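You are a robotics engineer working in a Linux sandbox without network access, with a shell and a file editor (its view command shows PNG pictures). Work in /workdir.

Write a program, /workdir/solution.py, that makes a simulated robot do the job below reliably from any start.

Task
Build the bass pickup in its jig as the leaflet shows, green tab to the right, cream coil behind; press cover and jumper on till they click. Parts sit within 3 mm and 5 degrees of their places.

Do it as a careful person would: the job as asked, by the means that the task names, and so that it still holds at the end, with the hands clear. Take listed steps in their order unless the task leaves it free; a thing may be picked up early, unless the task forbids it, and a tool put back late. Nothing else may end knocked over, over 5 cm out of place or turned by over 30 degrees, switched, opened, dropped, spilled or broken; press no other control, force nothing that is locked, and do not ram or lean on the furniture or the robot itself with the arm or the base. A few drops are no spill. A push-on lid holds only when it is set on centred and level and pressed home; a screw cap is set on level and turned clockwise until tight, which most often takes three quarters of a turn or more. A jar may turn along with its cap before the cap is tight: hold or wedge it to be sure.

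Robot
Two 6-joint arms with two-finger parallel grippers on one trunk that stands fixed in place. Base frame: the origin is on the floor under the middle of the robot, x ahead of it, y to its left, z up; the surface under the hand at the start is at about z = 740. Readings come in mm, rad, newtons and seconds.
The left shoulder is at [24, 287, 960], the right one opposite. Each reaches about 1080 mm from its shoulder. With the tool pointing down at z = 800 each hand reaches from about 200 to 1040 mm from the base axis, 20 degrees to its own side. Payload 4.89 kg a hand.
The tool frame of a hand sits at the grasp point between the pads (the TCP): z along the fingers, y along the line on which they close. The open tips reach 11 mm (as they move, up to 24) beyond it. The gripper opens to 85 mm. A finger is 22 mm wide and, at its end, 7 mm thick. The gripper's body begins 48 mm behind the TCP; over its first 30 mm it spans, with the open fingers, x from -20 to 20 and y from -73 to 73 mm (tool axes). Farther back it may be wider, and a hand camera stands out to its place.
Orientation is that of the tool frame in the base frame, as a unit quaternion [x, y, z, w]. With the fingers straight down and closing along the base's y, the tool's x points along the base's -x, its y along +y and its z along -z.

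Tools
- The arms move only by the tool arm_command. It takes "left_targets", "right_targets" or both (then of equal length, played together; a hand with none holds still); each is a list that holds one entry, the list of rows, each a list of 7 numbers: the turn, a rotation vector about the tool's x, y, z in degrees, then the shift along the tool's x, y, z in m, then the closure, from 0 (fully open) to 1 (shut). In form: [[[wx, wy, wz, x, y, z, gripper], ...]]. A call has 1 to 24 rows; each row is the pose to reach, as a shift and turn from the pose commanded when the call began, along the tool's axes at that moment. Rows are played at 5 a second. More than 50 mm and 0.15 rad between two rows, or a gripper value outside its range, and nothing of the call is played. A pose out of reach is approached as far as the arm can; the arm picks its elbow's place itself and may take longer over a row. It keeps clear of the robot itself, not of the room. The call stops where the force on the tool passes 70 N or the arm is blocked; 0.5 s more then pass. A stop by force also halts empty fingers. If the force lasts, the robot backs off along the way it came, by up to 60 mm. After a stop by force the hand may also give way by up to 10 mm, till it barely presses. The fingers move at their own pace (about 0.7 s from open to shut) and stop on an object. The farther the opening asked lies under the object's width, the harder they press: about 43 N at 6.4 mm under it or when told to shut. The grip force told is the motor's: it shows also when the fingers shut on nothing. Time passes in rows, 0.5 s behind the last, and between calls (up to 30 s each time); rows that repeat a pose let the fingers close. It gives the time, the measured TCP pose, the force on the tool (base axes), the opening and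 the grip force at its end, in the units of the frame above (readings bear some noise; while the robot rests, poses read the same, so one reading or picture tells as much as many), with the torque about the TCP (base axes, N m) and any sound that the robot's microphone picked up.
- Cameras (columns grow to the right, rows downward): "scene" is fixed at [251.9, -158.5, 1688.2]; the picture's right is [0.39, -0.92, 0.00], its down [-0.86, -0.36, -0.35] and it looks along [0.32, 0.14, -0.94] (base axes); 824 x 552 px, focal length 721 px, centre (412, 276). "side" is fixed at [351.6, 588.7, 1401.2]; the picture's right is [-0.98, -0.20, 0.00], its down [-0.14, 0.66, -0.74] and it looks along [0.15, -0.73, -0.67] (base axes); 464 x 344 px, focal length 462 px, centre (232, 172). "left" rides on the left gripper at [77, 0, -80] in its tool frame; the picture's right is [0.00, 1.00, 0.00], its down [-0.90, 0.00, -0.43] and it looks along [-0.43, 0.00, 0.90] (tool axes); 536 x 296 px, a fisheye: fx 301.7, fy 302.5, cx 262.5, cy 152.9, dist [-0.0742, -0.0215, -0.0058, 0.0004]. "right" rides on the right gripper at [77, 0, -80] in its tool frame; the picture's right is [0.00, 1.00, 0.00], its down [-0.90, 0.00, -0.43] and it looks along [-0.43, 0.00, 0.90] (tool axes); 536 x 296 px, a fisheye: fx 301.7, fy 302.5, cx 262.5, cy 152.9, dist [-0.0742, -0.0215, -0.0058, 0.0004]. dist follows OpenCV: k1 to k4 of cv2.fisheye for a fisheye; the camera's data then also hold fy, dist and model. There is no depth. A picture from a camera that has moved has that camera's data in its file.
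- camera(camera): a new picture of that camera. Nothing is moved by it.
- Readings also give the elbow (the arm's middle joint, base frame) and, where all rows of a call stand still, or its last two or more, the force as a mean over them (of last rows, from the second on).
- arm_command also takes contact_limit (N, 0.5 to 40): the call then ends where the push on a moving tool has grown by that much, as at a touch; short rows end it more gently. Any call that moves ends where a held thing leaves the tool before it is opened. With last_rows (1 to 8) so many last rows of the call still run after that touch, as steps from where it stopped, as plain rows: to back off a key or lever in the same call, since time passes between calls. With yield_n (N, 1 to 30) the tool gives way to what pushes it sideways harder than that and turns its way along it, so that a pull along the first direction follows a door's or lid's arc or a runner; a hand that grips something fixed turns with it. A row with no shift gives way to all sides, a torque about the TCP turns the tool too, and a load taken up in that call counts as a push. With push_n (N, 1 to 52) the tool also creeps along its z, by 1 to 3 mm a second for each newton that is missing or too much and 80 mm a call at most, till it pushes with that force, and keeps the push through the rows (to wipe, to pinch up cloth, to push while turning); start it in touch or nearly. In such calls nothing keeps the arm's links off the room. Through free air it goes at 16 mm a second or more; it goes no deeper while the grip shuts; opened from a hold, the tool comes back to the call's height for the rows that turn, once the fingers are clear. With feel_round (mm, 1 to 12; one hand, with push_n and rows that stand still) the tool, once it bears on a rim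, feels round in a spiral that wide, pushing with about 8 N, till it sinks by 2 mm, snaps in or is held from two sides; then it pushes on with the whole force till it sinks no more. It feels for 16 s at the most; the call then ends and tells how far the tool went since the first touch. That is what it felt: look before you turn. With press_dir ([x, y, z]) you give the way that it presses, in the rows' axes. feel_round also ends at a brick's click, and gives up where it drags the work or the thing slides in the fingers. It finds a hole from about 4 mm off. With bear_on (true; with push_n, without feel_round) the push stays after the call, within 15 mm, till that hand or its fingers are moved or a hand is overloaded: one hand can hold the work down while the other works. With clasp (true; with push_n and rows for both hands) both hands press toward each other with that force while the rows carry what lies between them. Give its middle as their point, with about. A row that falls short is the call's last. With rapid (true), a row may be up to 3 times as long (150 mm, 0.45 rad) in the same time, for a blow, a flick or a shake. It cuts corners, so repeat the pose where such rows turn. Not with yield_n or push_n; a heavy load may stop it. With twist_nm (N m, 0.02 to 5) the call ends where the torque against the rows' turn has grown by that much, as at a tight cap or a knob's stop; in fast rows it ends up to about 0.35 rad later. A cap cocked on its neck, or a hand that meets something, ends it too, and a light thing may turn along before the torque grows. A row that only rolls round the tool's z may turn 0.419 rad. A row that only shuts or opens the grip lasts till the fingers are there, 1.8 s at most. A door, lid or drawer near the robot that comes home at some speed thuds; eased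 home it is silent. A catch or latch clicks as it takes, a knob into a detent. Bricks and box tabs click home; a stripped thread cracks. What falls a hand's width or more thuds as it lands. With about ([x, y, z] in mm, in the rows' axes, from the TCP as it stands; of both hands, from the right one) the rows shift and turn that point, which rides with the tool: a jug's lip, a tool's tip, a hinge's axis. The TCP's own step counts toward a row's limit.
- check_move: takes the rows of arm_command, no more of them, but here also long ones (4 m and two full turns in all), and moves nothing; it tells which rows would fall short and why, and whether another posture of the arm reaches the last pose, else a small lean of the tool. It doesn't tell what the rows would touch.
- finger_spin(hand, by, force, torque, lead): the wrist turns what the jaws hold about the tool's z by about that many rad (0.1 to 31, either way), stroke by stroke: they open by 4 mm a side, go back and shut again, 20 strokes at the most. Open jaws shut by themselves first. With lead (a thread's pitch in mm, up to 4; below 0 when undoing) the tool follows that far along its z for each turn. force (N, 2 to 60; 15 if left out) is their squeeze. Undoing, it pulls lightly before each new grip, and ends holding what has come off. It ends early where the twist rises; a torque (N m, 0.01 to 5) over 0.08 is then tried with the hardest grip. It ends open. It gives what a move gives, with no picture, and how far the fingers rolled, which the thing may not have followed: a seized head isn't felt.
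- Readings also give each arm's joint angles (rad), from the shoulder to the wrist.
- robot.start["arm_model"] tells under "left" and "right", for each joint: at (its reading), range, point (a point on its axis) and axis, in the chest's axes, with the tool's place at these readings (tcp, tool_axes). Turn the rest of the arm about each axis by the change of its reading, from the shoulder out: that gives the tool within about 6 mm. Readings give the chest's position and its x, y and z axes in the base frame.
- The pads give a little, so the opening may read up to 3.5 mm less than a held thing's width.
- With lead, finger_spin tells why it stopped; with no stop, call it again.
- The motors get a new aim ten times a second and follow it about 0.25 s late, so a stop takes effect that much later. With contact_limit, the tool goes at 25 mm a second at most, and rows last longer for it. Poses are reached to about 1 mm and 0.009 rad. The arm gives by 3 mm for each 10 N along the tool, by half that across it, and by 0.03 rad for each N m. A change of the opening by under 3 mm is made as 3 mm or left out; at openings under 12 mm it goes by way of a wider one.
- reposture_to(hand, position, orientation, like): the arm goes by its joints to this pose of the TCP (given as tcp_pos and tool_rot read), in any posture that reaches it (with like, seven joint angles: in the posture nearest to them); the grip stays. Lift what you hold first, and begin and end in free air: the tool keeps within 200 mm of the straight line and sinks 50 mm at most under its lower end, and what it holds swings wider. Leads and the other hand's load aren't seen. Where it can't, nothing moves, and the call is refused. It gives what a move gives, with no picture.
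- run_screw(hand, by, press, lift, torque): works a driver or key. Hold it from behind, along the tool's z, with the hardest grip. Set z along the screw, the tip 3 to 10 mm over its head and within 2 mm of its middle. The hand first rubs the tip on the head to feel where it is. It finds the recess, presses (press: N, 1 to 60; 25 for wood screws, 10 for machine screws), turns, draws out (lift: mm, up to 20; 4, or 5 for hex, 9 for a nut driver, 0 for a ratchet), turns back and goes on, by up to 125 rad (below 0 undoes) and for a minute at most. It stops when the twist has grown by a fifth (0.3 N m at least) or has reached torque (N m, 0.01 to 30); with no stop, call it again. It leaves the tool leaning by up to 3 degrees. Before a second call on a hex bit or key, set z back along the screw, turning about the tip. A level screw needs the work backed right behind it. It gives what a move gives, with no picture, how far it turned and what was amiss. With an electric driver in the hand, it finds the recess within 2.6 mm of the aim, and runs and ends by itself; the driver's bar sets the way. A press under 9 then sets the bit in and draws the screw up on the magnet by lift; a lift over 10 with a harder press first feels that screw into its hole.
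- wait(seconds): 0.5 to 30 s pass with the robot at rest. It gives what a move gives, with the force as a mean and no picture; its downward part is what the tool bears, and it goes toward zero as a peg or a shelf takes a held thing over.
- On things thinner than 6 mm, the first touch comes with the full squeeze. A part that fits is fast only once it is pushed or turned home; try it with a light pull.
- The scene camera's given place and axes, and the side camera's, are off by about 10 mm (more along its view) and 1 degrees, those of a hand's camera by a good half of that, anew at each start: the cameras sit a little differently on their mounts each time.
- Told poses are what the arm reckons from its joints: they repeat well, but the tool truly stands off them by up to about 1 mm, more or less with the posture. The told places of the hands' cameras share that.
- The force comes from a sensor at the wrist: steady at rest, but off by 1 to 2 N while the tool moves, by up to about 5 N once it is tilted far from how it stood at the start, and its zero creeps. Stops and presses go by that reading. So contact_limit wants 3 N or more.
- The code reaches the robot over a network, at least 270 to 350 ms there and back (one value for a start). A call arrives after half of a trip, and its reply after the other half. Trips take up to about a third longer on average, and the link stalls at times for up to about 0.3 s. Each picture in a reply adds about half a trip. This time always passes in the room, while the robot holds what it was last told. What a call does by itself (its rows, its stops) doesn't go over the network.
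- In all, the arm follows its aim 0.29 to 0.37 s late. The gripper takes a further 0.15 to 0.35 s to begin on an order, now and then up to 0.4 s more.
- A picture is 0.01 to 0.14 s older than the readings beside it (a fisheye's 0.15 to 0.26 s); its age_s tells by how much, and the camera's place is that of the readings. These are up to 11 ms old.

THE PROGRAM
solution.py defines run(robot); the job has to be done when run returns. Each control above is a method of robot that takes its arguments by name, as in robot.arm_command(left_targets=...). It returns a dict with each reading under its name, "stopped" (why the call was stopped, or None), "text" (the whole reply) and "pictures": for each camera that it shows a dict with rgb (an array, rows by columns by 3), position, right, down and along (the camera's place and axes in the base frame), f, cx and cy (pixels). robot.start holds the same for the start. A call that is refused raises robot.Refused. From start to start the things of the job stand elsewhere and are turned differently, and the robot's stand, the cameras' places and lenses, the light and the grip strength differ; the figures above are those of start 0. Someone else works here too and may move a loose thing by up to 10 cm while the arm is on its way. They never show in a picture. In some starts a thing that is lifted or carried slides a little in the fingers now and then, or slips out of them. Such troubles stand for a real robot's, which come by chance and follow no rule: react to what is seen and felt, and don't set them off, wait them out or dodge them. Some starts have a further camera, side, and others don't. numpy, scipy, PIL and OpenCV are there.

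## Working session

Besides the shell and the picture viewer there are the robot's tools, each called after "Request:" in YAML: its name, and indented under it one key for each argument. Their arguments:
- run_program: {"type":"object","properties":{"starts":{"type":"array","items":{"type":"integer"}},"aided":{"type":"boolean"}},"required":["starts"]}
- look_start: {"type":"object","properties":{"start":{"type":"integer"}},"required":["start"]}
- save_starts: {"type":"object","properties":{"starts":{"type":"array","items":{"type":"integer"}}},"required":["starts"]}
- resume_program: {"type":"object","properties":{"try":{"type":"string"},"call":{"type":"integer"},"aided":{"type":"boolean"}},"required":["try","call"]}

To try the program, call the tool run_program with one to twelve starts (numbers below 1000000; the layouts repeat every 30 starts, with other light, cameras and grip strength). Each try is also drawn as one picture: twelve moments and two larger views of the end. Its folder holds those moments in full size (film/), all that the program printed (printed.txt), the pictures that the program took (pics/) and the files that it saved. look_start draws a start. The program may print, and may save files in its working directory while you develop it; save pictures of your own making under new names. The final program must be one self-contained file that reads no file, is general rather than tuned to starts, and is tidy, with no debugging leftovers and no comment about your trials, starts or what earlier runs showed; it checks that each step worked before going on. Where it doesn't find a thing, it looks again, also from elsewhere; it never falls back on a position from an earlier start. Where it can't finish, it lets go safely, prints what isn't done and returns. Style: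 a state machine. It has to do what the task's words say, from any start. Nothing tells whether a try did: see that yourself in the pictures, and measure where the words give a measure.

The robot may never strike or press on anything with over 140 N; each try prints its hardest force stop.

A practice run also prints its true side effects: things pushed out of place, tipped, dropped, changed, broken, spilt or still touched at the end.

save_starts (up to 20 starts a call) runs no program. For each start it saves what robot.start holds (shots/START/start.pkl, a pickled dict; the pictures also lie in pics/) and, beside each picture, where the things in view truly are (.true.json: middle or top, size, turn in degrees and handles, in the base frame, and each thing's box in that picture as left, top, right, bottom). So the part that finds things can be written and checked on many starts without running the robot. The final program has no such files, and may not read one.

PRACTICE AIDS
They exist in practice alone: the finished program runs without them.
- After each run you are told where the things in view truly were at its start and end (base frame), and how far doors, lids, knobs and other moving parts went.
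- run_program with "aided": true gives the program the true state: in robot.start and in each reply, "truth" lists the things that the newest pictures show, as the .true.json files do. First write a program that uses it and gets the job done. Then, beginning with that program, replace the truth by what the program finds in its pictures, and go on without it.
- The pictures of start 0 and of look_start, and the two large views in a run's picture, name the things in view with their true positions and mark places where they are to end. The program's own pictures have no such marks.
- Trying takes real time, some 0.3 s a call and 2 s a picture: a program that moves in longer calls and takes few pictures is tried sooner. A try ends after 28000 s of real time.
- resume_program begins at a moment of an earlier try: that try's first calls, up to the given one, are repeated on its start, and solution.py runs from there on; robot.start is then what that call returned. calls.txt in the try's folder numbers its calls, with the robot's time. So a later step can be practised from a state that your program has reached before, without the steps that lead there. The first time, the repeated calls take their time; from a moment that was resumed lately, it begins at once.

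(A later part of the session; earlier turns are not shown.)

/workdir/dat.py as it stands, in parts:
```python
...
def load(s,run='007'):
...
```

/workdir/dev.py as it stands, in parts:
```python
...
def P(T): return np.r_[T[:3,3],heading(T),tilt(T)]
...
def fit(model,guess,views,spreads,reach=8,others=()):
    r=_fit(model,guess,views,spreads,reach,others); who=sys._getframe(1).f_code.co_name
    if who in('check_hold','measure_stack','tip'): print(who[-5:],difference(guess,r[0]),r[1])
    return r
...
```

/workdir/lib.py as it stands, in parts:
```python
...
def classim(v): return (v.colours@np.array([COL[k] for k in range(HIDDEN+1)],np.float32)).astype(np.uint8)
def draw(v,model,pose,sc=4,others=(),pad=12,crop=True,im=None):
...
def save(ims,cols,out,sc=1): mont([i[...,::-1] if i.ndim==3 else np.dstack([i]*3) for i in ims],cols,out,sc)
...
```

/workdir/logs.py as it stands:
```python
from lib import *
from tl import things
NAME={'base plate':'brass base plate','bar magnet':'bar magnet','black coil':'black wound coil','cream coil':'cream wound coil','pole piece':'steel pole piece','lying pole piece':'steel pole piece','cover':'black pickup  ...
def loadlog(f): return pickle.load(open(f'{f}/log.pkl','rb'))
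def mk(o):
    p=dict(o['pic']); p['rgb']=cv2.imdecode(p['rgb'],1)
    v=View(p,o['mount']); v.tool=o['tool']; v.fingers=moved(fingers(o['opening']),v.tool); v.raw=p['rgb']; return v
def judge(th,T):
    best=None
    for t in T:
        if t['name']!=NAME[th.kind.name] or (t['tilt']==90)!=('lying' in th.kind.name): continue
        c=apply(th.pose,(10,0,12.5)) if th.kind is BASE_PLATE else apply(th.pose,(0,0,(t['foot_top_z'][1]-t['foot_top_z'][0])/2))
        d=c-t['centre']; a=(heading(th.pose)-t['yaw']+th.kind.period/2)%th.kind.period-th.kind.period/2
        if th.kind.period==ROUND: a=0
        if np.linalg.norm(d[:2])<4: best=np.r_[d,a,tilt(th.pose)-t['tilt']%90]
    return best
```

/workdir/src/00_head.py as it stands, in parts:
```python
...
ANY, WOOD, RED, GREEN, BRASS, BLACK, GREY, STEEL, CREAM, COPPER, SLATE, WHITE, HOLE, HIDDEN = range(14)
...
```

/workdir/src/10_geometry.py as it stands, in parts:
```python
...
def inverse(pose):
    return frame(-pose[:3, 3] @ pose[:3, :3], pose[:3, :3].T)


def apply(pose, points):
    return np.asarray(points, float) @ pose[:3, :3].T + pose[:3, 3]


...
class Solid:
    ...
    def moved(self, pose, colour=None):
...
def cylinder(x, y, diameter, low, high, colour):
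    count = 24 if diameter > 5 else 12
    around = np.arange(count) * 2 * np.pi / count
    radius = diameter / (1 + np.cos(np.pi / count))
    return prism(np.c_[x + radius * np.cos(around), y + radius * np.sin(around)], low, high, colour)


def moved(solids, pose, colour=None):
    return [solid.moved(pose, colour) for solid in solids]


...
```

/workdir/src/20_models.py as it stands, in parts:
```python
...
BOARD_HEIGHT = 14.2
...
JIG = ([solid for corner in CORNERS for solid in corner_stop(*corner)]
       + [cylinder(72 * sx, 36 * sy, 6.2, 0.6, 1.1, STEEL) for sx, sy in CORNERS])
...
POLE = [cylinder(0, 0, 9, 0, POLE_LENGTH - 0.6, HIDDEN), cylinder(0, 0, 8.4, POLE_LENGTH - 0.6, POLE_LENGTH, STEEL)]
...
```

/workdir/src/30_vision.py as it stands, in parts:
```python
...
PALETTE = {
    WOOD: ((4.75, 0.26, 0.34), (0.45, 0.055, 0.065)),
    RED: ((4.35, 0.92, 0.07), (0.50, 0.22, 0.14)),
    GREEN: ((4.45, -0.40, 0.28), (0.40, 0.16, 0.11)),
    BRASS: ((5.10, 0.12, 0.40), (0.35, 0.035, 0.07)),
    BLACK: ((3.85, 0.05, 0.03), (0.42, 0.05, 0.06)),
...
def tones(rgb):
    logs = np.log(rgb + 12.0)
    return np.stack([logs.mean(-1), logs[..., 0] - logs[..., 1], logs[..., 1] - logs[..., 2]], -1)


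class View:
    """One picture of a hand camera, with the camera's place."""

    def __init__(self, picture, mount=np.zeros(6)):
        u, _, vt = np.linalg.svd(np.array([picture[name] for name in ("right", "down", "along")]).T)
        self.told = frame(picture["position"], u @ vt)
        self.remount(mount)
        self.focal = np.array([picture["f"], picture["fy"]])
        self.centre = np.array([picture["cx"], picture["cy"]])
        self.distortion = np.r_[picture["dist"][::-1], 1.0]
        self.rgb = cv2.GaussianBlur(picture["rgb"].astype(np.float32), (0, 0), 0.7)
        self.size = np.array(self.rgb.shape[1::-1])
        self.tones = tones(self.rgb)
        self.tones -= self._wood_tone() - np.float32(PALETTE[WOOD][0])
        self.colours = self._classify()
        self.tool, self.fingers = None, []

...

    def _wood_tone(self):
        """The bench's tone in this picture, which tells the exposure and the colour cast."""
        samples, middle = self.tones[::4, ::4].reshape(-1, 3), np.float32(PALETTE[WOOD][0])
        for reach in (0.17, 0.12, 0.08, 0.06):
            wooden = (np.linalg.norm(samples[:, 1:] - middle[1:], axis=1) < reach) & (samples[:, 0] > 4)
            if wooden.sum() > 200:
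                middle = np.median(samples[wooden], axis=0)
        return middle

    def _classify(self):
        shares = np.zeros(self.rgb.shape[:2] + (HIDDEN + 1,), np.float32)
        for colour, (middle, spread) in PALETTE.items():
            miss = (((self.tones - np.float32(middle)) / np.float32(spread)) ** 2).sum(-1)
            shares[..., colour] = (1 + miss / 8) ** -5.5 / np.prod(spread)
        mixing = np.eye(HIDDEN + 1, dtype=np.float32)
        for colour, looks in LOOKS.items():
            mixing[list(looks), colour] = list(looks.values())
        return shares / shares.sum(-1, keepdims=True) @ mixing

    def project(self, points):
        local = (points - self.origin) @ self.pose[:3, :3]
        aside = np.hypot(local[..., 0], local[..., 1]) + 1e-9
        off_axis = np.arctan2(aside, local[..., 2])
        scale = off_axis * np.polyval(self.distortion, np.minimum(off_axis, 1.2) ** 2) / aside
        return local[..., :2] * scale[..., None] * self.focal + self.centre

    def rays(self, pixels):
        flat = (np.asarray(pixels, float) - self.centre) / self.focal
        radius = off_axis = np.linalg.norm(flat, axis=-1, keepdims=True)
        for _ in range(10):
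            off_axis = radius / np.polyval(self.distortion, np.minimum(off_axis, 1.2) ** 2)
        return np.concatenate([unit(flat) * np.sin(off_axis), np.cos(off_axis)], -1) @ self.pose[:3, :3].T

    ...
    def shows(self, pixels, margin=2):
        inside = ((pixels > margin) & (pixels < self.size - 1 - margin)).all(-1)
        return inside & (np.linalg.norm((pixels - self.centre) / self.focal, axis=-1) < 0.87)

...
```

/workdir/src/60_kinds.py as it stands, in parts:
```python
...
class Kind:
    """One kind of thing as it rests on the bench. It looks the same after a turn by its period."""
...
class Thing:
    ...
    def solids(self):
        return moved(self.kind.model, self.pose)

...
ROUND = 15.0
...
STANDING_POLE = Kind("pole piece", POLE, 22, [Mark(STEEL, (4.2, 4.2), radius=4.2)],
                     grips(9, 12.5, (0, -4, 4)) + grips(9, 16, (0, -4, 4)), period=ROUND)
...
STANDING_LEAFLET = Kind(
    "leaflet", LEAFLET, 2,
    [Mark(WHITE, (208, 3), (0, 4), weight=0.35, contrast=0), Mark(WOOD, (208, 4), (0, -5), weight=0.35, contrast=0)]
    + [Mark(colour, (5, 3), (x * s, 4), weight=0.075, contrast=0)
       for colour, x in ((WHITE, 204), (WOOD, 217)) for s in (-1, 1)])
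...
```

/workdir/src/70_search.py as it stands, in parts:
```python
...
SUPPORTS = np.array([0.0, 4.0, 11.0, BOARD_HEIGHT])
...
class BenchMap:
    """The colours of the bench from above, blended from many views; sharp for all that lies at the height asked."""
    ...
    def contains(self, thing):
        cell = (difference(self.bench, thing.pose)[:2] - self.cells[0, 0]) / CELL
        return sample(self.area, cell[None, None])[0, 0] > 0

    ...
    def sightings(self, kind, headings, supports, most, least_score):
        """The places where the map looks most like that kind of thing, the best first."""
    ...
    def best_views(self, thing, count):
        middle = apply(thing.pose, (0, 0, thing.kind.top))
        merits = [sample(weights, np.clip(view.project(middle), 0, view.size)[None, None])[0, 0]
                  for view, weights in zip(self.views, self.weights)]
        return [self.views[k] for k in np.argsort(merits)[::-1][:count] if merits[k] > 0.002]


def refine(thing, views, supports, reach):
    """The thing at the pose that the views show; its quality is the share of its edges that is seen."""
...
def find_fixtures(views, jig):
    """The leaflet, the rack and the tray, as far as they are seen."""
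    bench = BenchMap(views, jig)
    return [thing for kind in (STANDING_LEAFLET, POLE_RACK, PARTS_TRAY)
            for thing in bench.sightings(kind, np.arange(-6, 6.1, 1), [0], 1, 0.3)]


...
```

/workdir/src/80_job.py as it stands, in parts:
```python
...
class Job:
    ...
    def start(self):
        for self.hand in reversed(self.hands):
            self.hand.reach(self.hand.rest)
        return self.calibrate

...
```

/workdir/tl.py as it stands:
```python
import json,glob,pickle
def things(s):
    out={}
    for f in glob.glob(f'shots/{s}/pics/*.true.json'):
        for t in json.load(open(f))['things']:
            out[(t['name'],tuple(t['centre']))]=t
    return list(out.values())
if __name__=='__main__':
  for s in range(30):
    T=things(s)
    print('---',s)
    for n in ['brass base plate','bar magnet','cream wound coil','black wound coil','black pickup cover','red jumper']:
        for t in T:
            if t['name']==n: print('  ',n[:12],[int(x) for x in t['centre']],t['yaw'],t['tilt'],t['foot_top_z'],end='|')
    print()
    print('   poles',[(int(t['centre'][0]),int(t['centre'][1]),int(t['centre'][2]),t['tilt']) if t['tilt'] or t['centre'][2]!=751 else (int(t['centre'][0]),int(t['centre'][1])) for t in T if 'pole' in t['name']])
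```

View /workdir/v/a.png

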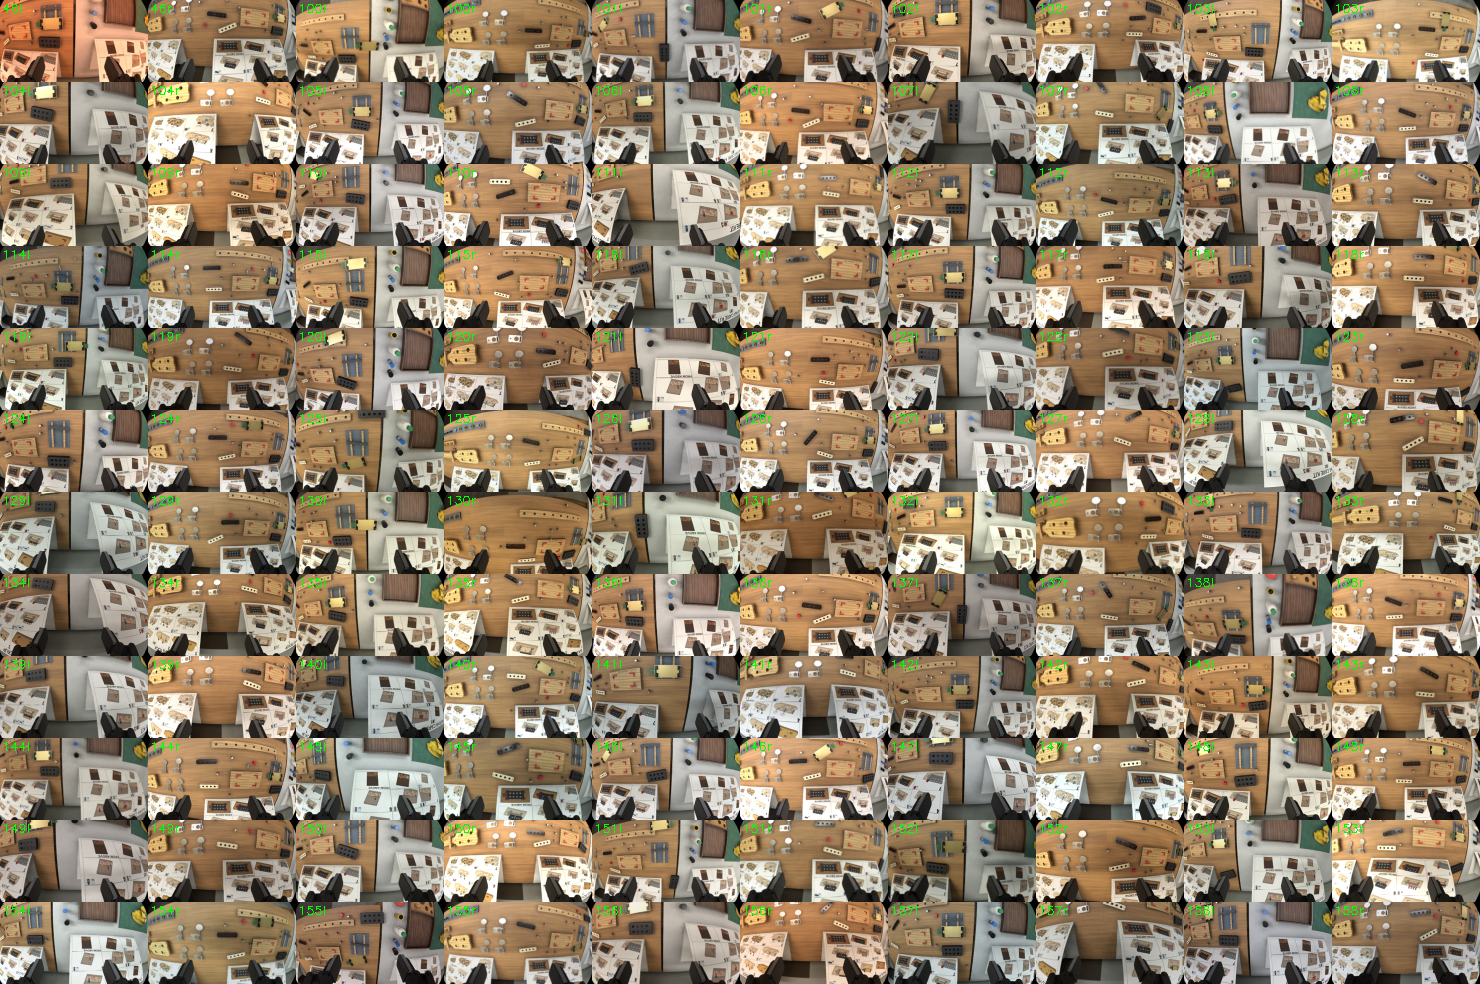

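```bash
cd /workdir; cat > t32.py <<'E'
from logs import *
import sys
def old(t):
    v=View.__new__(View); v.tones=t; return v._wood_tone()
def new(t):
    s=t[::4,::4].reshape(-1,3); s=s[s[:,0]>4]
    w=s[:,1]+s[:,2]; lo,hi=np.percentile(w,(75,92))
    m=np.median(s[(w>=lo)&(w<=hi)],axis=0)
    for reach in (0.12,0.08,0.06):
        k=np.linalg.norm(s[:,1:]-m[1:],axis=1)<reach
        if k.sum()>50: m=np.median(s[k],axis=0)
    return m
T=lambda rgb: tones(cv2.GaussianBlur(rgb.astype(np.float32),(0,0),0.7))
A=[]
for s in [46]+list(range(100,159)):
    st=pickle.load(open(f'shots/{s}/start.pkl','rb'))
    for side in('left','right'):
        t=T(st['pictures'][side]['rgb']); a,b=old(t),new(t); A.append(b)
        if abs(a-b)[1:].max()>0.02: print(s,side,a,b)
A=np.array(A); print(np.percentile(A,(0,2,10,50,90,98,100),axis=0))
n=0
for f in sys.argv[1:]:
    for i,o in enumerate(loadlog(f)):
        if f.endswith('46') and i>5: break
        t=T(cv2.imdecode(o['pic']['rgb'],1)); a,b=old(t),new(t); n+=1
        if abs(a-b)[1:].max()>0.02 or abs(a-b)[0]>0.06: print(f,i,o['tags'][0],o['kind'],a,b)
print(n)
E
python3 t32.py runs/019_* runs/018_* | head -60
```

```text
46 left [5.15 0.31 0.21] [4.79 0.55 0.51]
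128 left [4.93 0.21 0.32] [4.96 0.2  0.29]
145 left [4.89 0.17 0.3 ] [4.65 0.14 0.12]
[[4.61 0.14 0.12]
 [4.65 0.17 0.28]
 [4.74 0.2  0.3 ]
 [4.88 0.25 0.34]
 [5.02 0.28 0.39]
 [5.07 0.33 0.44]
 [5.1  0.55 0.51]]
runs/019_start46 0 calibrate None [5.08 0.31 0.22] [4.82 0.55 0.51]
runs/019_start46 1 calibrate None [5.07 0.31 0.22] [4.8  0.55 0.52]
runs/019_start46 2 calibrate None [5.12 0.31 0.22] [4.8  0.55 0.51]
runs/019_start46 3 calibrate None [4.98 0.31 0.22] [4.85 0.55 0.51]
runs/019_start46 4 calibrate None [4.91 0.31 0.23] [4.83 0.55 0.51]
runs/019_start46 5 calibrate None [5.13 0.31 0.22] [4.8  0.55 0.51]
2450
```

```bash
cd /workdir; python3 - <<'E'
import re
p='src/30_vision.py'; s=open(p).read()
old=s[s.index("        self.rgb = cv2.GaussianBlur(picture"):s.index("        self.colours = self._classify()")]
new='''        self.rgb = cv2.GaussianBlur(picture["rgb"].astype(np.float32), (0, 0), 0.7)
        self.size = np.array(self.rgb.shape[1::-1])
        self.tones = balanced_tones(self.rgb)
'''
s=s.replace(old,new)
old=s[s.index("    def _wood_tone(self):"):s.index("    def _classify(self):")]
s=s.replace(old,'')
s=s.replace('''class View:
''','''def wood_tone(rgb):
    """The bench's tone in a picture. Of all that takes up much of one, the bench has the warmest hue."""
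    samples = tones(rgb[::4, ::4]).reshape(-1, 3)
    samples = samples[samples[:, 0] >= min(4, np.median(samples[:, 0]))]
    warmth = samples[:, 1] + samples[:, 2]
    middle = samples[np.argsort(warmth)[int(0.85 * len(samples))]]
    for reach in (0.12, 0.08, 0.06):
        middle = np.median(samples[np.linalg.norm(samples[:, 1:] - middle[1:], axis=1) < reach], axis=0)
    return middle


def balanced_tones(rgb):
    """The picture's tones without its colour cast and exposure, which the bench's tone tells."""
    _, red, blue = wood_tone(rgb) - np.float32(PALETTE[WOOD][0])
    balanced = rgb * np.exp(np.float32([-red, 0, blue]))
    return tones(balanced) - wood_tone(balanced) + np.float32(PALETTE[WOOD][0])


class View:
''',1)
open(p,'w').write(s)
E
cat > t33.py <<'E'
from logs import *
L=loadlog('runs/019_start46'); ims=[]
st=pickle.load(open(f'shots/46/start.pkl','rb'))
vs=[View(st['pictures']['left']),mk(L[0]),mk(L[1])]
for v in vs:
    ims+=[np.clip(v.rgb,0,255).astype(np.uint8),classim(v)]
    v.tones=tones(v.rgb)-wood_tone(v.rgb)+np.float32(PALETTE[WOOD][0]); v.colours=v._classify(); ims.append(classim(v))
save(ims,3,'v/a.png',0.9)
E
python3 t33.py
```

```text
(no output)
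```

View /workdir/v/a.png

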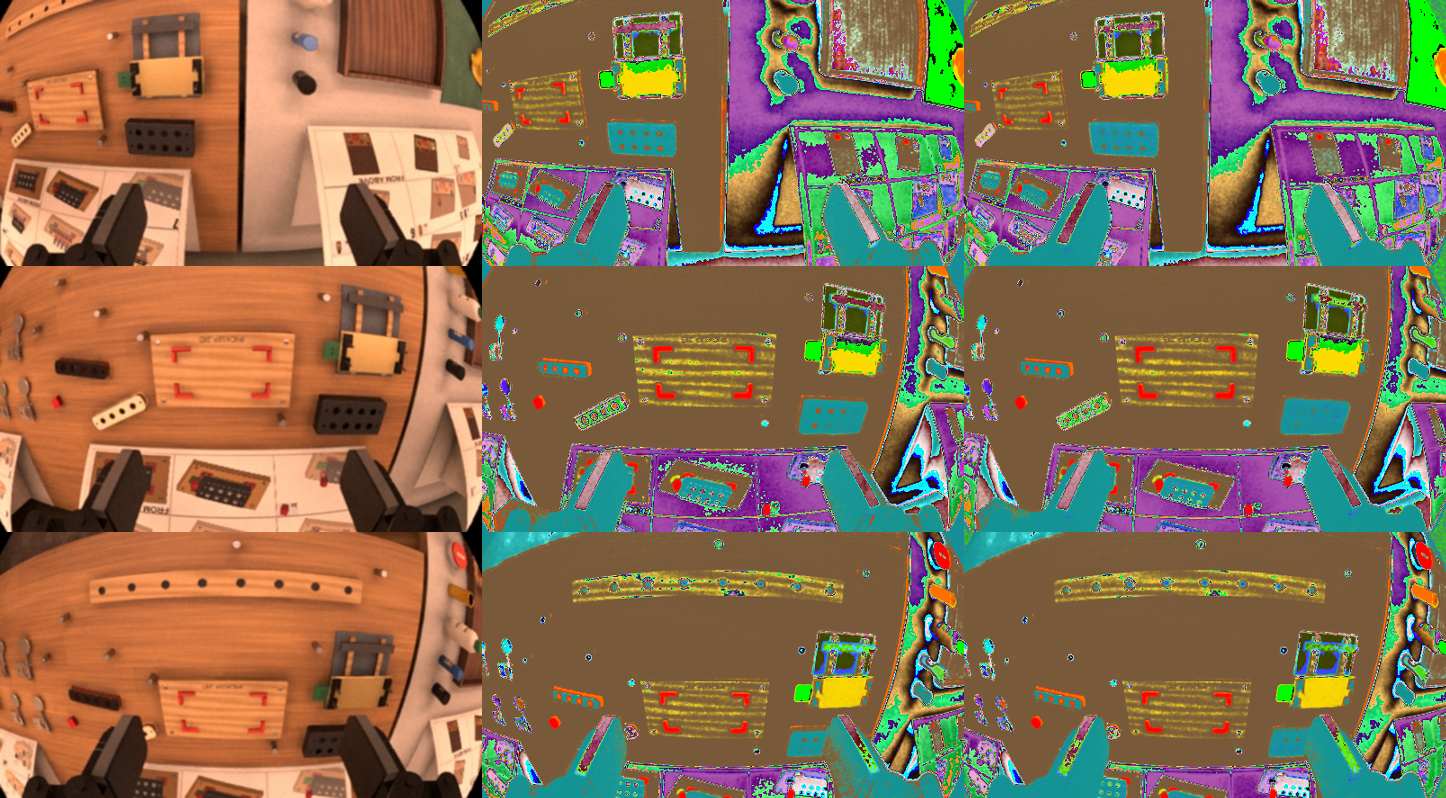

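```bash
cd /workdir; cat > t33.py <<'E'
from logs import *
L=loadlog('runs/019_start46')
v=mk(L[0]); 
pts={'cover':(390,168,BLACK),'coil':(92,108,BLACK),'cream':(133,158,CREAM),'tray':(410,45,SLATE),'brass':(415,100,BRASS),'green':(367,95,GREEN),'leaf':(300,215,WHITE),'red':(63,152,RED)}
for m in range(2):
    if m: v.tones=tones(v.rgb)-wood_tone(v.rgb)+np.float32(PALETTE[WOOD][0]); v.colours=v._classify()
    for k,(x,y,c) in pts.items(): print(m,k,np.median(v.tones[y-3:y+4,x-3:x+4].reshape(-1,3),0),v.colours[y-3:y+4,x-3:x+4,c].mean().round(2))
E
python3 t33.py
```

```text
0 cover [3.9  0.05 0.04] 0.98
0 coil [3.78 0.24 0.14] 0.46
0 cream [ 5.22 -0.08  0.16] 0.52
0 tray [ 4.31  0.   -0.04] 0.69
0 brass [5.05 0.12 0.38] 0.98
0 green [ 4.32 -0.53  0.32] 1.0
0 leaf [ 5.29 -0.05  0.03] 0.93
0 red [ 4.4   1.21 -0.06] 0.98
1 cover [3.89 0.01 0.02] 0.91
1 coil [3.78 0.2  0.11] 0.54
1 cream [ 5.22 -0.07  0.17] 0.52
1 tray [ 4.3  -0.02 -0.04] 0.83
1 brass [5.04 0.13 0.39] 0.98
1 green [ 4.31 -0.56  0.32] 1.0
1 leaf [ 5.28 -0.04  0.05] 0.95
1 red [ 4.41  1.21 -0.08] 0.98
```

```bash
cd /workdir; python3 - <<'E'
p='src/30_vision.py'; s=open(p).read()
a=s.index("def wood_tone(rgb):"); b=s.index("class View:")
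s=s[:a]+'''def balanced(picture_tones):
    """The tones without the colour cast and the exposure. The bench tells both: no other large area is as warm in hue."""
    samples = picture_tones[::4, ::4].reshape(-1, 3)
    samples = samples[samples[:, 0] >= min(4, np.median(samples[:, 0]))]
    wood = samples[np.argsort(samples[:, 1] + samples[:, 2])[int(0.85 * len(samples))]]
    for reach in (0.12, 0.08, 0.06):
        wood = np.median(samples[np.linalg.norm(samples[:, 1:] - wood[1:], axis=1) < reach], axis=0)
    return picture_tones - wood + np.float32(PALETTE[WOOD][0])


'''+s[b:]
s=s.replace("balanced_tones(self.rgb)","balanced(tones(self.rgb))")
open(p,'w').write(s)
E
cat > t32.py <<'E'
from logs import *
import sys
def old(t):
    samples, middle = t[::4, ::4].reshape(-1, 3), np.float32(PALETTE[WOOD][0])
    for reach in (0.17, 0.12, 0.08, 0.06):
        wooden = (np.linalg.norm(samples[:, 1:] - middle[1:], axis=1) < reach) & (samples[:, 0] > 4)
        if wooden.sum() > 200: middle = np.median(samples[wooden], axis=0)
    return middle
new=lambda t:(t-balanced(t))[0,0]+np.float32(PALETTE[WOOD][0])
T=lambda rgb: tones(cv2.GaussianBlur(rgb.astype(np.float32),(0,0),0.7))
n=0
for f in sys.argv[1:]:
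    for i,o in enumerate(loadlog(f)):
        if f.endswith('46') and i>1: break
        t=T(cv2.imdecode(o['pic']['rgb'],1)); a,b=old(t),new(t); n+=1
        if abs(a-b)[1:].max()>0.02 or abs(a-b)[0]>0.06: print(f,i,o['tags'][0],o['kind'],a,b)
print(n)
E
python3 t32.py runs/019_* runs/018_* runs/016_* | head; cat t12.py t27.py; grep -n "found\|Setback" runs/019_start57/dev.txt | head -30
```

```text
runs/019_start30 78 approach lying jumper [5.02 0.27 0.35] [4.63 0.54 0.08]
runs/019_start30 80 examine lying jumper [4.71 0.27 0.34] [ 4.58  0.7  -0.01]
runs/019_start33 28 line_up base plate [4.95 0.28 0.39] [4.81 0.19 0.49]
runs/019_start33 29 line_up base plate [4.97 0.28 0.39] [4.8  0.19 0.5 ]
runs/019_start36 28 line_up base plate [5.   0.31 0.35] [4.72 0.22 0.47]
runs/019_start36 29 line_up base plate [4.92 0.31 0.35] [4.66 0.22 0.47]
runs/019_start46 0 calibrate None [5.08 0.31 0.22] [4.82 0.55 0.51]
runs/019_start46 1 calibrate None [5.07 0.31 0.22] [4.8  0.55 0.52]
runs/019_start53 20 survey None [4.97 0.28 0.37] [4.77 0.6  0.15]
runs/019_start53 62 line_up pole piece [4.71 0.26 0.35] [4.65 0.26 0.33]
from logs import *
from multiprocessing import Pool
def one(f):
    s=int(f.split('start')[1])
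    try: L=loadlog(f)
    except Exception: return ''
    S=[o for o in L if 'survey' in o['tags'] or 'scan' in o['tags']][:12]
    if len(S)<12: return ''
    V=[mk(o) for o in S]; J=S[-1]['jig']; F=find_fixtures(V,J)
    hidden=[x for t in F if t.kind is STANDING_LEAFLET for x in t.solids()]+moved(JIG,J)
    R=find_parts(V,J,[x.kind for x in leaflet_steps()]+[STANDING_POLE,BAR_MAGNET,BLACK_COIL,CREAM_COIL,PICKUP_COVER,BASE_PLATE,STANDING_JUMPER],hidden,lambda t:0); T=things(s%30)
    o=[]; lo={}
    for t in R:
        e=judge(t,T)
        if e is None: o.append(f'{t.kind.name[:9]} {t.quality:.2f}{(inverse(J)@t.pose)[:3,3].round().astype(int)}')
        else: lo[t.kind.name]=min(lo.get(t.kind.name,9),t.quality)
    k=min(lo,key=lo.get)
    return f"{f[5:]} fx{len(F)} n={sum(judge(t,T) is not None for t in R)} low {k[:9]} {lo[k]:.2f} | "+', '.join(o)
if __name__=='__main__':
    cv2.setNumThreads(1)
    with Pool(4) as p:
        for r in p.imap(one,sys.argv[1:]):
            if r: print(' '.join(r.split()),flush=True)
from logs import *
ims=[]
for f in sys.argv[1:]:
    L=loadlog('runs/'+f); S=[o for o in L if 'survey' in o['tags']][:12]
    V=[mk(o) for o in S]; J=S[-1]['jig']; F=find_fixtures(V,J)
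    hidden=[x for t in F if t.kind is STANDING_LEAFLET for x in t.solids()]+moved(JIG,J)
    B=BenchMap(V,J,hidden)
    im=sum(B.layer(c,0)[...,None]*np.float32(COL[c]) for c in PALETTE).astype(np.uint8)
    cs,_=cv2.findContours(B.area,cv2.RETR_LIST,cv2.CHAIN_APPROX_NONE); cv2.drawContours(im,cs,-1,(255,0,255),1)
    ims.append(cv2.resize(im[::-1],None,fx=1.6,fy=1.6))
save(ims,2,'v/a.png')
31:found lying 0.70, cover 0.63, base  0.61, cream 0.54, black 0.45, bar m 0.38, pole  0.82, pole  0.77, pole  0.76, pole  0.74, pole  0.73, pole  0.67, pole  0.53, lying 0.48
207:Setback: the pole piece is not at its place
222:found lying 0.68, cover 0.66, lying 0.51, lying 0.21
228:Setback: the lying pole piece is not at its place
243:found lying 0.74, cover 0.62, lying 0.58, pole  0.71
279:Setback: the pole piece is not at its place
294:found lying 0.67, cover 0.63, lying 0.18
300:Setback: the lying pole piece is not at its place
315:found lying 0.69, cover 0.65, lying 0.18
321:Setback: the lying pole piece is not at its place
336:found lying 0.74, cover 0.62, pole  0.73
342:Setback: the pole piece is not at its place
357:found lying 0.69, cover 0.61, pole  0.50
363:Setback: the pole piece is not at its place
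378:found lying 0.69, cover 0.66, lying 0.21
384:Setback: the lying pole piece is not at its place
399:found lying 0.73, cover 0.62, pole  0.71
405:Setback: the pole piece is not at its place
420:found lying 0.67, cover 0.63, lying 0.18
426:Setback: the lying pole piece is not at its place
441:found lying 0.68, cover 0.66, lying 0.18
447:Setback: the lying pole piece is not at its place
```

```bash
cd /workdir; python3 - <<'E'
p='src/30_vision.py'; s=open(p).read()
s=s.replace('''    wood = samples[np.argsort(samples[:, 1] + samples[:, 2])[int(0.85 * len(samples))]]
    for reach in (0.12, 0.08, 0.06):
        wood = np.median(samples[np.linalg.norm(samples[:, 1:] - wood[1:], axis=1) < reach], axis=0)
''','''    samples = samples[np.argsort(samples[:, 1] + samples[:, 2])]
    wood = np.median(samples[int(0.75 * len(samples)):int(0.92 * len(samples))], axis=0)
    for reach in (0.12, 0.08, 0.06):
        misses = np.linalg.norm(samples[:, 1:] - wood[1:], axis=1)
        wood = np.median(samples[misses <= max(reach, misses.min())], axis=0)
''')
open(p,'w').write(s)
E
python3 t32.py runs/019_* runs/018_* runs/016_* | head; cat > t34.py <<'E'
from logs import *
L=loadlog('runs/019_start57'); S=[o for o in L if 'survey' in o['tags']][:36]
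p=np.array([352,-103,762.]); ims=[]
for i,o in enumerate(S):
    v=mk(o); q=v.project(p)
    if v.shows(q,8):
        x,y=q.round().astype(int); im=cv2.getRectSubPix(v.raw,(60,50),(float(x),float(y)))
        im=cv2.resize(im,None,fx=4,fy=4,interpolation=cv2.INTER_CUBIC); cv2.putText(im,f'{i} {-v.rays(q)[2]:.2f}',(2,14),0,0.5,(0,255,0),1); ims.append(im)
save(ims,6,'v/a.png')
V=[mk(o) for o in S[:12]]; J=S[11]['jig']; F=find_fixtures(V,J)
hidden=[x for t in F if t.kind is STANDING_LEAFLET for x in t.solids()]+moved(JIG,J)
B=BenchMap(V,J,hidden); print(apply(inverse(B.bench),p), 'front',B.cells[B.area.any(1).argmax(),0])
for s in B.sightings(STANDING_POLE,[0],SUPPORTS,16,0.2):
    t=refine(s,B.best_views(s,4),B.bench[2,3]+SUPPORTS,6); print(P(s.pose)[:3],s.quality.round(2),P(t.pose)[:3],t.quality.round(2),B.contains(t))
E
python3 t34.py
```

```text
runs/019_start46 0 calibrate None [5.08 0.31 0.22] [4.82 0.55 0.51]
runs/019_start46 1 calibrate None [5.07 0.31 0.22] [4.8  0.55 0.52]
runs/016_start1 74 look_closely cover [4.43 0.27 0.36] [4.69 0.26 0.32]
3719
[ 113.49 -232.73   22.11] front [-330.  -238.5]
[379.29 -73.56 739.89] 0.88 [379.22 -73.83 739.92] 0.93 True
[ 554.7  -118.94  739.88] 0.81 [ 554.62 -119.12  739.91] 0.92 True
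[ 506.62 -154.84  739.87] 0.79 [ 506.53 -154.6   739.91] 0.96 True
[518.75 -93.36 739.89] 0.79 [518.14 -93.67 739.92] 0.93 True
[475.35 -45.27 739.9 ] 0.79 [475.54 -44.95 739.92] 0.98 True
[ 659.71 -111.67  739.88] 0.75 [ 659.01 -111.92  739.92] 0.89 True
[ 353.73 -102.01  739.89] 0.64 [ 352.3  -102.51  739.92] 0.82 True
[348.55 277.5  750.99] 0.45 [348.55 277.5  750.91] 0.0 True
[532.98 244.11 739.98] 0.39 [533.8  245.6  739.92] 0.53 True
[535.8  161.6  739.96] 0.37 [535.14 160.95 743.91] 0.44 True
[565.98 245.54 739.98] 0.35 [567.38 246.72 739.92] 0.54 True
[568.8  161.53 739.96] 0.32 [567.49 161.46 743.91] 0.45 True
[779.09 297.58 743.99] 0.32 [780.16 296.75 743.91] 0.05 True
[346.5   24.   754.12] 0.31 [344.85  22.32 750.91] 0.04 False
[346.48  12.   754.12] 0.3 [344.7   10.91 754.11] 0.07 False
[ 590.55 -188.02  739.86] 0.3 [ 594.65 -188.85  739.91] 0.38 True
```

View /workdir/v/a.png

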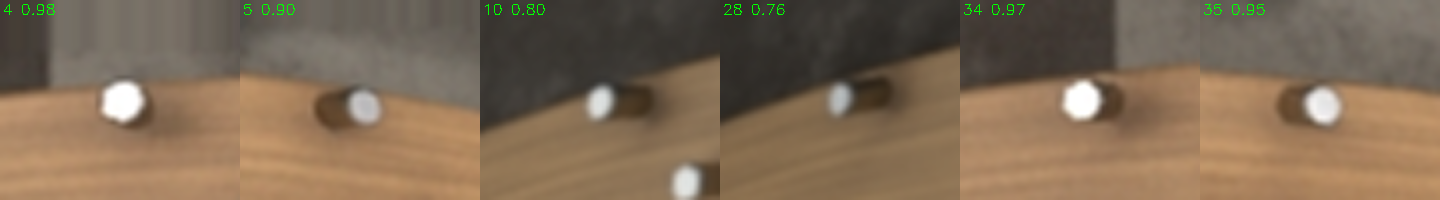

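```bash
cd /workdir; sed -n 198,208p runs/019_start57/dev.txt; sed -n 272,280p runs/019_start57/dev.txt; sed -n 336,343p runs/019_start57/dev.txt;  cat > t35.py <<'E'
from logs import *
L=loadlog('runs/019_start57'); ims=[]
p=np.array([352,-103,762.])
for i,o in enumerate(L):
    if o['tags'][0]=='approach' and np.linalg.norm(o['pose'][:2,3]-p[:2])<10 and len(ims)<6:
        v=mk(o); q=v.project(p); x,y=q
        im=cv2.getRectSubPix(v.raw,(120,90),(float(x),float(y))); print(i,q,o['pose'][:3,3], v.tones[int(y),int(x)], v.tones[int(y)-12,int(x)],v.tones[int(y)+12,int(x)])
        im=cv2.resize(im,None,fx=2,fy=2,interpolation=cv2.INTER_CUBIC); ims.append(im)
save(ims,6,'v/a.png')
E
python3 t35.py
```

```text
-- insert pole piece right call 254 t 0
down -0.29 [-0.12  0.04 -5.21  0.4   0.17 -0.03] [-0.4  0.5 -0.2] None
-- press pole piece right call 259 t 487
touch  -0.22 [-0.3  0.5  1.6] False
-- choose pole piece right call 263 t 496
-- approach pole piece right call 263 t 496
   look 66
   look 67
refine pole piece [-0.43 -0.23  0.09  0.   -0.    0.  ] 0.26
Setback: the pole piece is not at its place
-- recover pole piece right call 267 t 0
-- press pole piece right call 360 t 674
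touch  -0.01 [0.4 0.5 1. ] False
-- choose pole piece right call 364 t 683
-- approach pole piece right call 364 t 683
   look 101
   look 102
refine pole piece [-0.61 -0.56  0.   -0.   -0.    0.  ] 0.26
Setback: the pole piece is not at its place
-- recover pole piece right call 368 t 0
found lying 0.74, cover 0.62, pole  0.73
-- choose lying pole piece right call 455 t 0
-- approach pole piece right call 455 t 0
   look 143
   look 144
refine pole piece [-0.49 -0.48  0.   -0.   -0.    0.  ] 0.20
Setback: the pole piece is not at its place
-- recover pole piece right call 459 t 0
66 [268.58  73.43] [ 352.3  -102.51  739.92] [5.17 0.01 0.01] [4.33 0.26 0.3 ] [4.4  0.23 0.28]
67 [272.93 180.18] [ 352.3  -102.51  739.92] [4.52 0.   0.  ] [3.87 0.28 0.4 ] [4.28 0.07 0.09]
101 [268.29  72.13] [ 352.2  -102.68  740.01] [5.2  0.02 0.01] [4.24 0.26 0.34] [4.31 0.23 0.24]
102 [272.85 179.95] [ 352.2  -102.68  740.01] [4.46 0.01 0.01] [3.87 0.29 0.41] [4.24 0.08 0.09]
115 [268.78  81.97] [ 347.56 -107.19  754.12] [ 4.9   0.01 -0.01] [4.4  0.23 0.24] [4.47 0.26 0.27]
116 [272.41 189.19] [ 347.56 -107.19  754.12] [ 4.87  0.01 -0.02] [3.7  0.14 0.13] [4.4  0.26 0.28]
```

View /workdir/v/a.png

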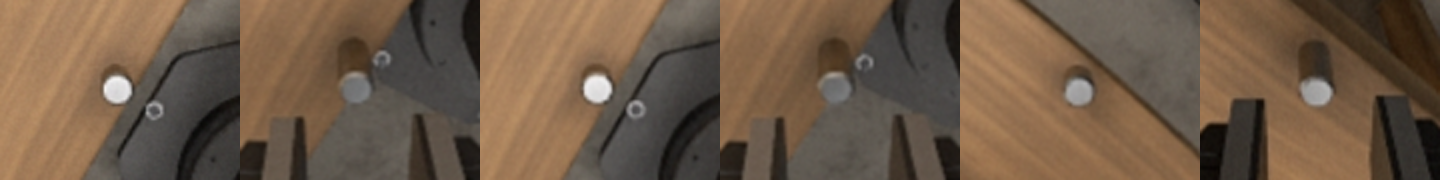

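```bash
cd /workdir; cat > t35.py <<'E'
from logs import *
L=loadlog('runs/019_start57'); ims=[]
for i in (66,67,101,102,115,116):
    o=L[i]; v=mk(o); t=Thing(STANDING_POLE,o['pose'])
    r=refine(t,[v],[739.92],9); print(i,P(r.pose),r.quality)
    ims.append(cv2.resize(draw(v,POLE,r.pose,8),(240,300)))
save(ims,6,'v/a.png')
E
python3 t35.py
```

```text
66 [ 352.3  -102.51  739.92  119.88    0.  ] 0.0
67 [ 352.56 -102.55  739.92  119.88    0.  ] 0.150602870006415
101 [ 352.2  -102.68  739.92  119.67    0.  ] 0.0
102 [ 351.51 -102.58  739.92  119.67    0.  ] 0.12720198336814748
115 [ 347.56 -107.19  754.12   42.09    0.  ] 0.0
116 [ 346.27 -109.76  754.11   42.09    0.  ] 0.921810874163597
```

View /workdir/v/a.png

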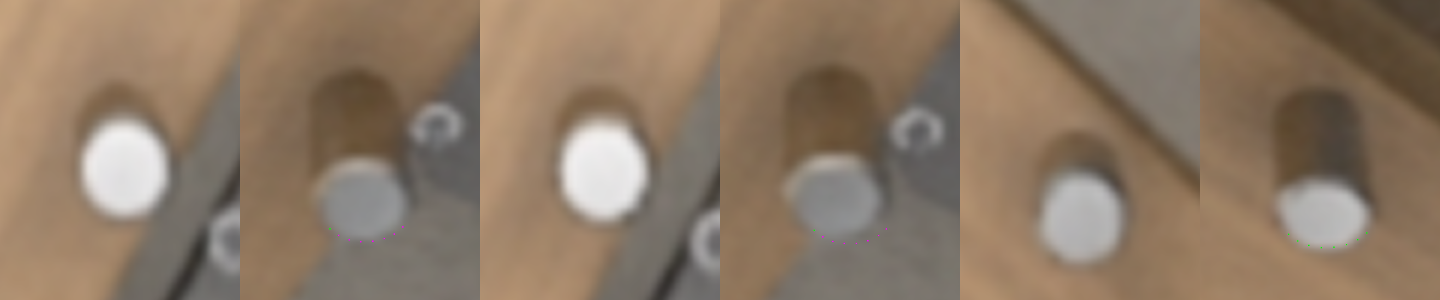

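```bash
cd /workdir; cat > t36.py <<'E'
from logs import *
from multiprocessing import Pool
A=[cylinder(0,0,9,0,21.4,ANY),cylinder(0,0,8.4,21.4,22,STEEL)]
B=[cylinder(0,0,8.6,0,21.4,ANY),cylinder(0,0,8.6,21.4,22,STEEL)]
K=[STANDING_POLE]+[Kind('pole piece',m,22,[],period=ROUND) for m in (A,B)]
def one(f):
    L=loadlog(f); R=[];H=[]
    for i,o in enumerate(L[:-1]):
        if o['kind']!='pole piece': continue
        if o['tags'][0]=='approach' and L[i+1]['tags'][0]=='approach' and L[i-1]['tags'][0]!='approach':
            V=[mk(o),mk(L[i+1])]; T=[t for t in (L[i+1]['truth'] or []) if t['name']=='steel pole piece' and np.linalg.norm(np.array(t['centre'][:2])-o['pose'][:2,3])<8]
            row=[]
            for k in K:
                r=refine(Thing(k,o['pose']),V,o['jig'][2,3]-BOARD_HEIGHT+SUPPORTS,9)
                e=(np.r_[r.pose[:2,3]-T[0]['centre'][:2],0]@V[1].tool[:3,:3])[:2] if T else [np.nan]*2
                row+=[r.quality,*e]
            R.append(row)
        if o['tags'][0]=='line_up':
            v=mk(o); g=v.tool@o['hold']; row=[]
            for k in K:
                p,m=fit(k.model,g,[v],(2,.4,.2,.3,.2,.01),8); row+=[m,*(inverse(v.tool)@p)[:2,3]]
            H.append(row)
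    return R,H
if __name__=='__main__':
    cv2.setNumThreads(1)
    with Pool(2) as p: Z=p.map(one,sys.argv[1:])
    R=np.array([r for z in Z for r in z[0]]); H=np.array([r for z in Z for r in z[1]])
    ok=~np.isnan(R[:,1]); print(ok.sum(),len(R))
    print(np.percentile(R[ok],(0,1,5,25,50,75,95,99,100),axis=0)); print(R[~ok][:,::3].T)
    H[:,[4,5]]-=H[:,[1,2]]; H[:,[7,8]]-=H[:,[1,2]]
    print(np.percentile(H,(0,1,5,25,50,75,95,99,100),axis=0))
E
time python3 t36.py runs/019_* runs/018_*
```

```text
175 175
[[ 0.19 -1.79 -1.52  0.5  -1.3  -1.58  0.5  -1.47 -1.44]
 [ 0.27 -1.41 -1.26  0.6  -1.23 -1.3   0.58 -1.31 -1.33]
 [ 0.66 -1.18 -1.01  0.67 -0.94 -1.    0.66 -1.07 -1.06]
 [ 0.97 -0.68 -0.55  0.82 -0.49 -0.55  0.77 -0.65 -0.53]
 [ 0.98 -0.37 -0.19  0.85 -0.25 -0.17  0.8  -0.35 -0.14]
 [ 0.99  0.04  0.16  0.87  0.12  0.17  0.83  0.05  0.21]
 [ 1.    0.5   0.63  0.9   0.78  0.65  0.87  0.73  0.74]
 [ 1.    0.79  1.04  0.92  1.1   1.08  0.89  1.15  1.21]
 [ 1.    0.85  1.38  0.95  1.42  1.15  0.94  2.03  1.46]]
[]
[[ 0.   -4.78 -0.57  0.06 -1.61 -0.48  0.06 -1.7  -0.55]
 [ 0.03 -4.55 -0.47  0.1  -1.13 -0.3   0.08 -1.25 -0.42]
 [ 0.1  -1.67 -0.28  0.2  -0.84 -0.2   0.24 -1.08 -0.28]
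 [ 0.38 -0.44 -0.12  0.42 -0.4  -0.05  0.41 -0.9  -0.06]
 [ 0.83 -0.1  -0.02  0.53 -0.08  0.    0.49 -0.66  0.02]
 [ 0.94  0.22  0.07  0.6   0.01  0.05  0.54  0.24  0.09]
 [ 0.99  0.75  0.2   0.71  0.68  0.15  0.61  0.75  0.19]
 [ 1.    2.47  0.29  0.74  0.94  0.22  0.67  1.4   0.27]
 [ 1.    4.2   0.43  0.78  1.58  0.25  0.69  1.84  0.28]]
real	0m42.389s
user	1m17.324s
sys	0m0.829s
```

```bash
cd /workdir; ls runs/019_start30 runs/019_start30/film; tail -22 runs/019_start30/dev.txt; tail -12 runs/019_start30/calls.txt | cut -c1-200
```

```text
runs/019_start30:
calls.txt
dev.txt
film
film.png
log.pkl
pics
printed.txt
solution.py
states.pkl

runs/019_start30/film:
00_0s.png
01_30s.png
02_76s.png
03_104s.png
04_154s.png
05_192s.png
06_268s.png
07_334s.png
08_417s.png
09_517s.png
10_715s.png
11_801s.png
-- approach jumper left call 357 t 747
   look 83
   look 84
refine jumper [ 0.87 -0.1  -0.24 -0.   -0.    1.24] 0.74
-- grasp jumper left call 361 t 0
grip 15.20
-- line_up jumper left call 364 t 761
   look 85
_hold [-0.11 -0.    0.02  0.    0.01 -0.02] 0.85
   look 86
_hold [-0.09 -0.    0.03  0.    0.01 -0.01] 0.89
stack [ 0.35  0.66 -0.01 -0.    0.    0.17] 0.83
-- insert jumper left call 369 t 0
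down 1.21 [-0.4   0.1  -1.21 -0.    0.2  -0.19] [-0.4  0.4  3.2] None
-- press jumper left call 374 t 781
touch  1.22 [ 1.  -0.9  0.8] False
push 15 0.72 [-2.4  1.8 14.2] False
   ~ heard: snap
push 25 -0.48 [-6.   4.  25.7] True
-- choose jumper left call 380 t 793
-- finish jumper left call 380 t 793
The pickup is built.
371 774.9 s arm_command
372 777.1 s arm_command
373 780.0 s arm_command
374 781.4 s arm_command
375 783.9 s arm_command
376 785.4 s arm_command
377 787.8 s arm_command
378 790.1 s arm_command
379 792.3 s arm_command
380 793.8 s arm_command
381 799.6 s arm_command
382 800.8 s arm_command
```

```bash
cd /workdir; cat rs.py mk.sh sh.sh; grep -h -A8 "^-- insert jumper" runs/01[689]_*/dev.txt | grep "^push\|^felt" | awk '{print $1,$2,$3,$NF}' | grep True | sort | awk '{printf "%s %s %s; ",$1,$2,$3}'; echo; grep -h -A14 "^-- insert jumper" runs/01[689]_*/dev.txt | grep "^push.*True" | cut -c1-50 | tr '\n' ';'
```

```text
import sys,pickle,base64,os
os.system('sh mk.sh')
S=pickle.load(open(sys.argv[1]+'/states.pkl','rb'))
d=[x for x in S if x['calls']==int(sys.argv[2]) and (len(sys.argv)<4 or x['state']==sys.argv[3])][0]
s=open('solution.py').read().replace('#RESUME#','RESUME=%r'%base64.b64encode(pickle.dumps(d)))
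open('solution.py','w').write(s); print(d['state'],d['calls'])
cd /workdir && cat src/*.py dev.py > solution.py && python -c "import solution"
grep -v '^   look\|^-- \(choose\|grasp\|insert\|press\|calib\)\|^\(left\|right\)_\|^chest\|^clock\|^$' runs/$1/dev.txt | sed 's/stopped in row/@/; s/; the commanded pose.*//; s/the force on the tool changed by as much as was asked/F/' | cut -c1-${2:-170}
push 15 -0.09; push 15 -0.29; push 15 -0.30; push 25 -0.30; push 25 -0.30; push 25 -0.39; push 25 -0.39; push 25 -0.40; push 25 -0.41; push 25 -0.41; push 25 -0.41; push 25 -0.41; push 25 -0.42; push 25 -0.43; push 25 -0.43; push 25 -0.47; push 25 -0.48; push 25 -0.49; push 25 -0.49; push 25 -0.50; push 25 -0.53; push 25 -0.59; push 25 -0.61; push 25 -0.69; push 35 -0.41; push 35 -0.50; 
push 25 -0.69 [-6.2  5.1 24.6] True;push 15 -0.30 [-3.1 -1.8 15.5] True;push 25 -0.41 [-6.7 -0.7 22.2] True;push 35 -0.54 [-8.7  5.8 34.2] True;push 25 -0.61 [-3.8 -2.4 23.5] True;push 25 -0.30 [-4.8 -4.1 25.1] True;push 25 -0.49 [-6.2  4.7 24.8] True;push 15 -0.29 [-2.9  2.8 14.3] True;push 25 -0.42 [-3.4  5.2 25.8] True;push 25 -0.53 [-3.1 -4.4 24. ] True;push 25 -0.40 [-6.6  4.5 25.6] True;push 25 -0.43 [-3.8  3.  23.9] True;push 25 -0.47 [-6.1  3.6 25.4] True;push 25 -0.43 [-5.9 -2.9 24.6] True;push 35 -0.50 [-5.  -3.6 33.5] True;push 25 -0.49 [-4.1  1.4 24.8] True;push 25 -0.41 [-4.9 -2.  25.4] True;push 25 -0.48 [-6.   4.  25.7] True;push 25 -0.39 [-3.   0.7 26.2] True;push 25 -0.59 [-4.6 -5.1 25. ] True;push 25 -0.39 [-4.1  4.2 24.5] True;push 35 -0.41 [-9.   6.4 35.6] True;push 25 -0.30 [-5.6 -2.6 23.5] True;push 25 -0.41 [-2.7 -2.6 25.2] True;push 15 -0.09 [-3.5  2.9 14.9] True;push 25 -0.41 [-7.   4.1 25.9] True;push 25 -0.50 [-5.1 -4.9 24.1] True;
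```

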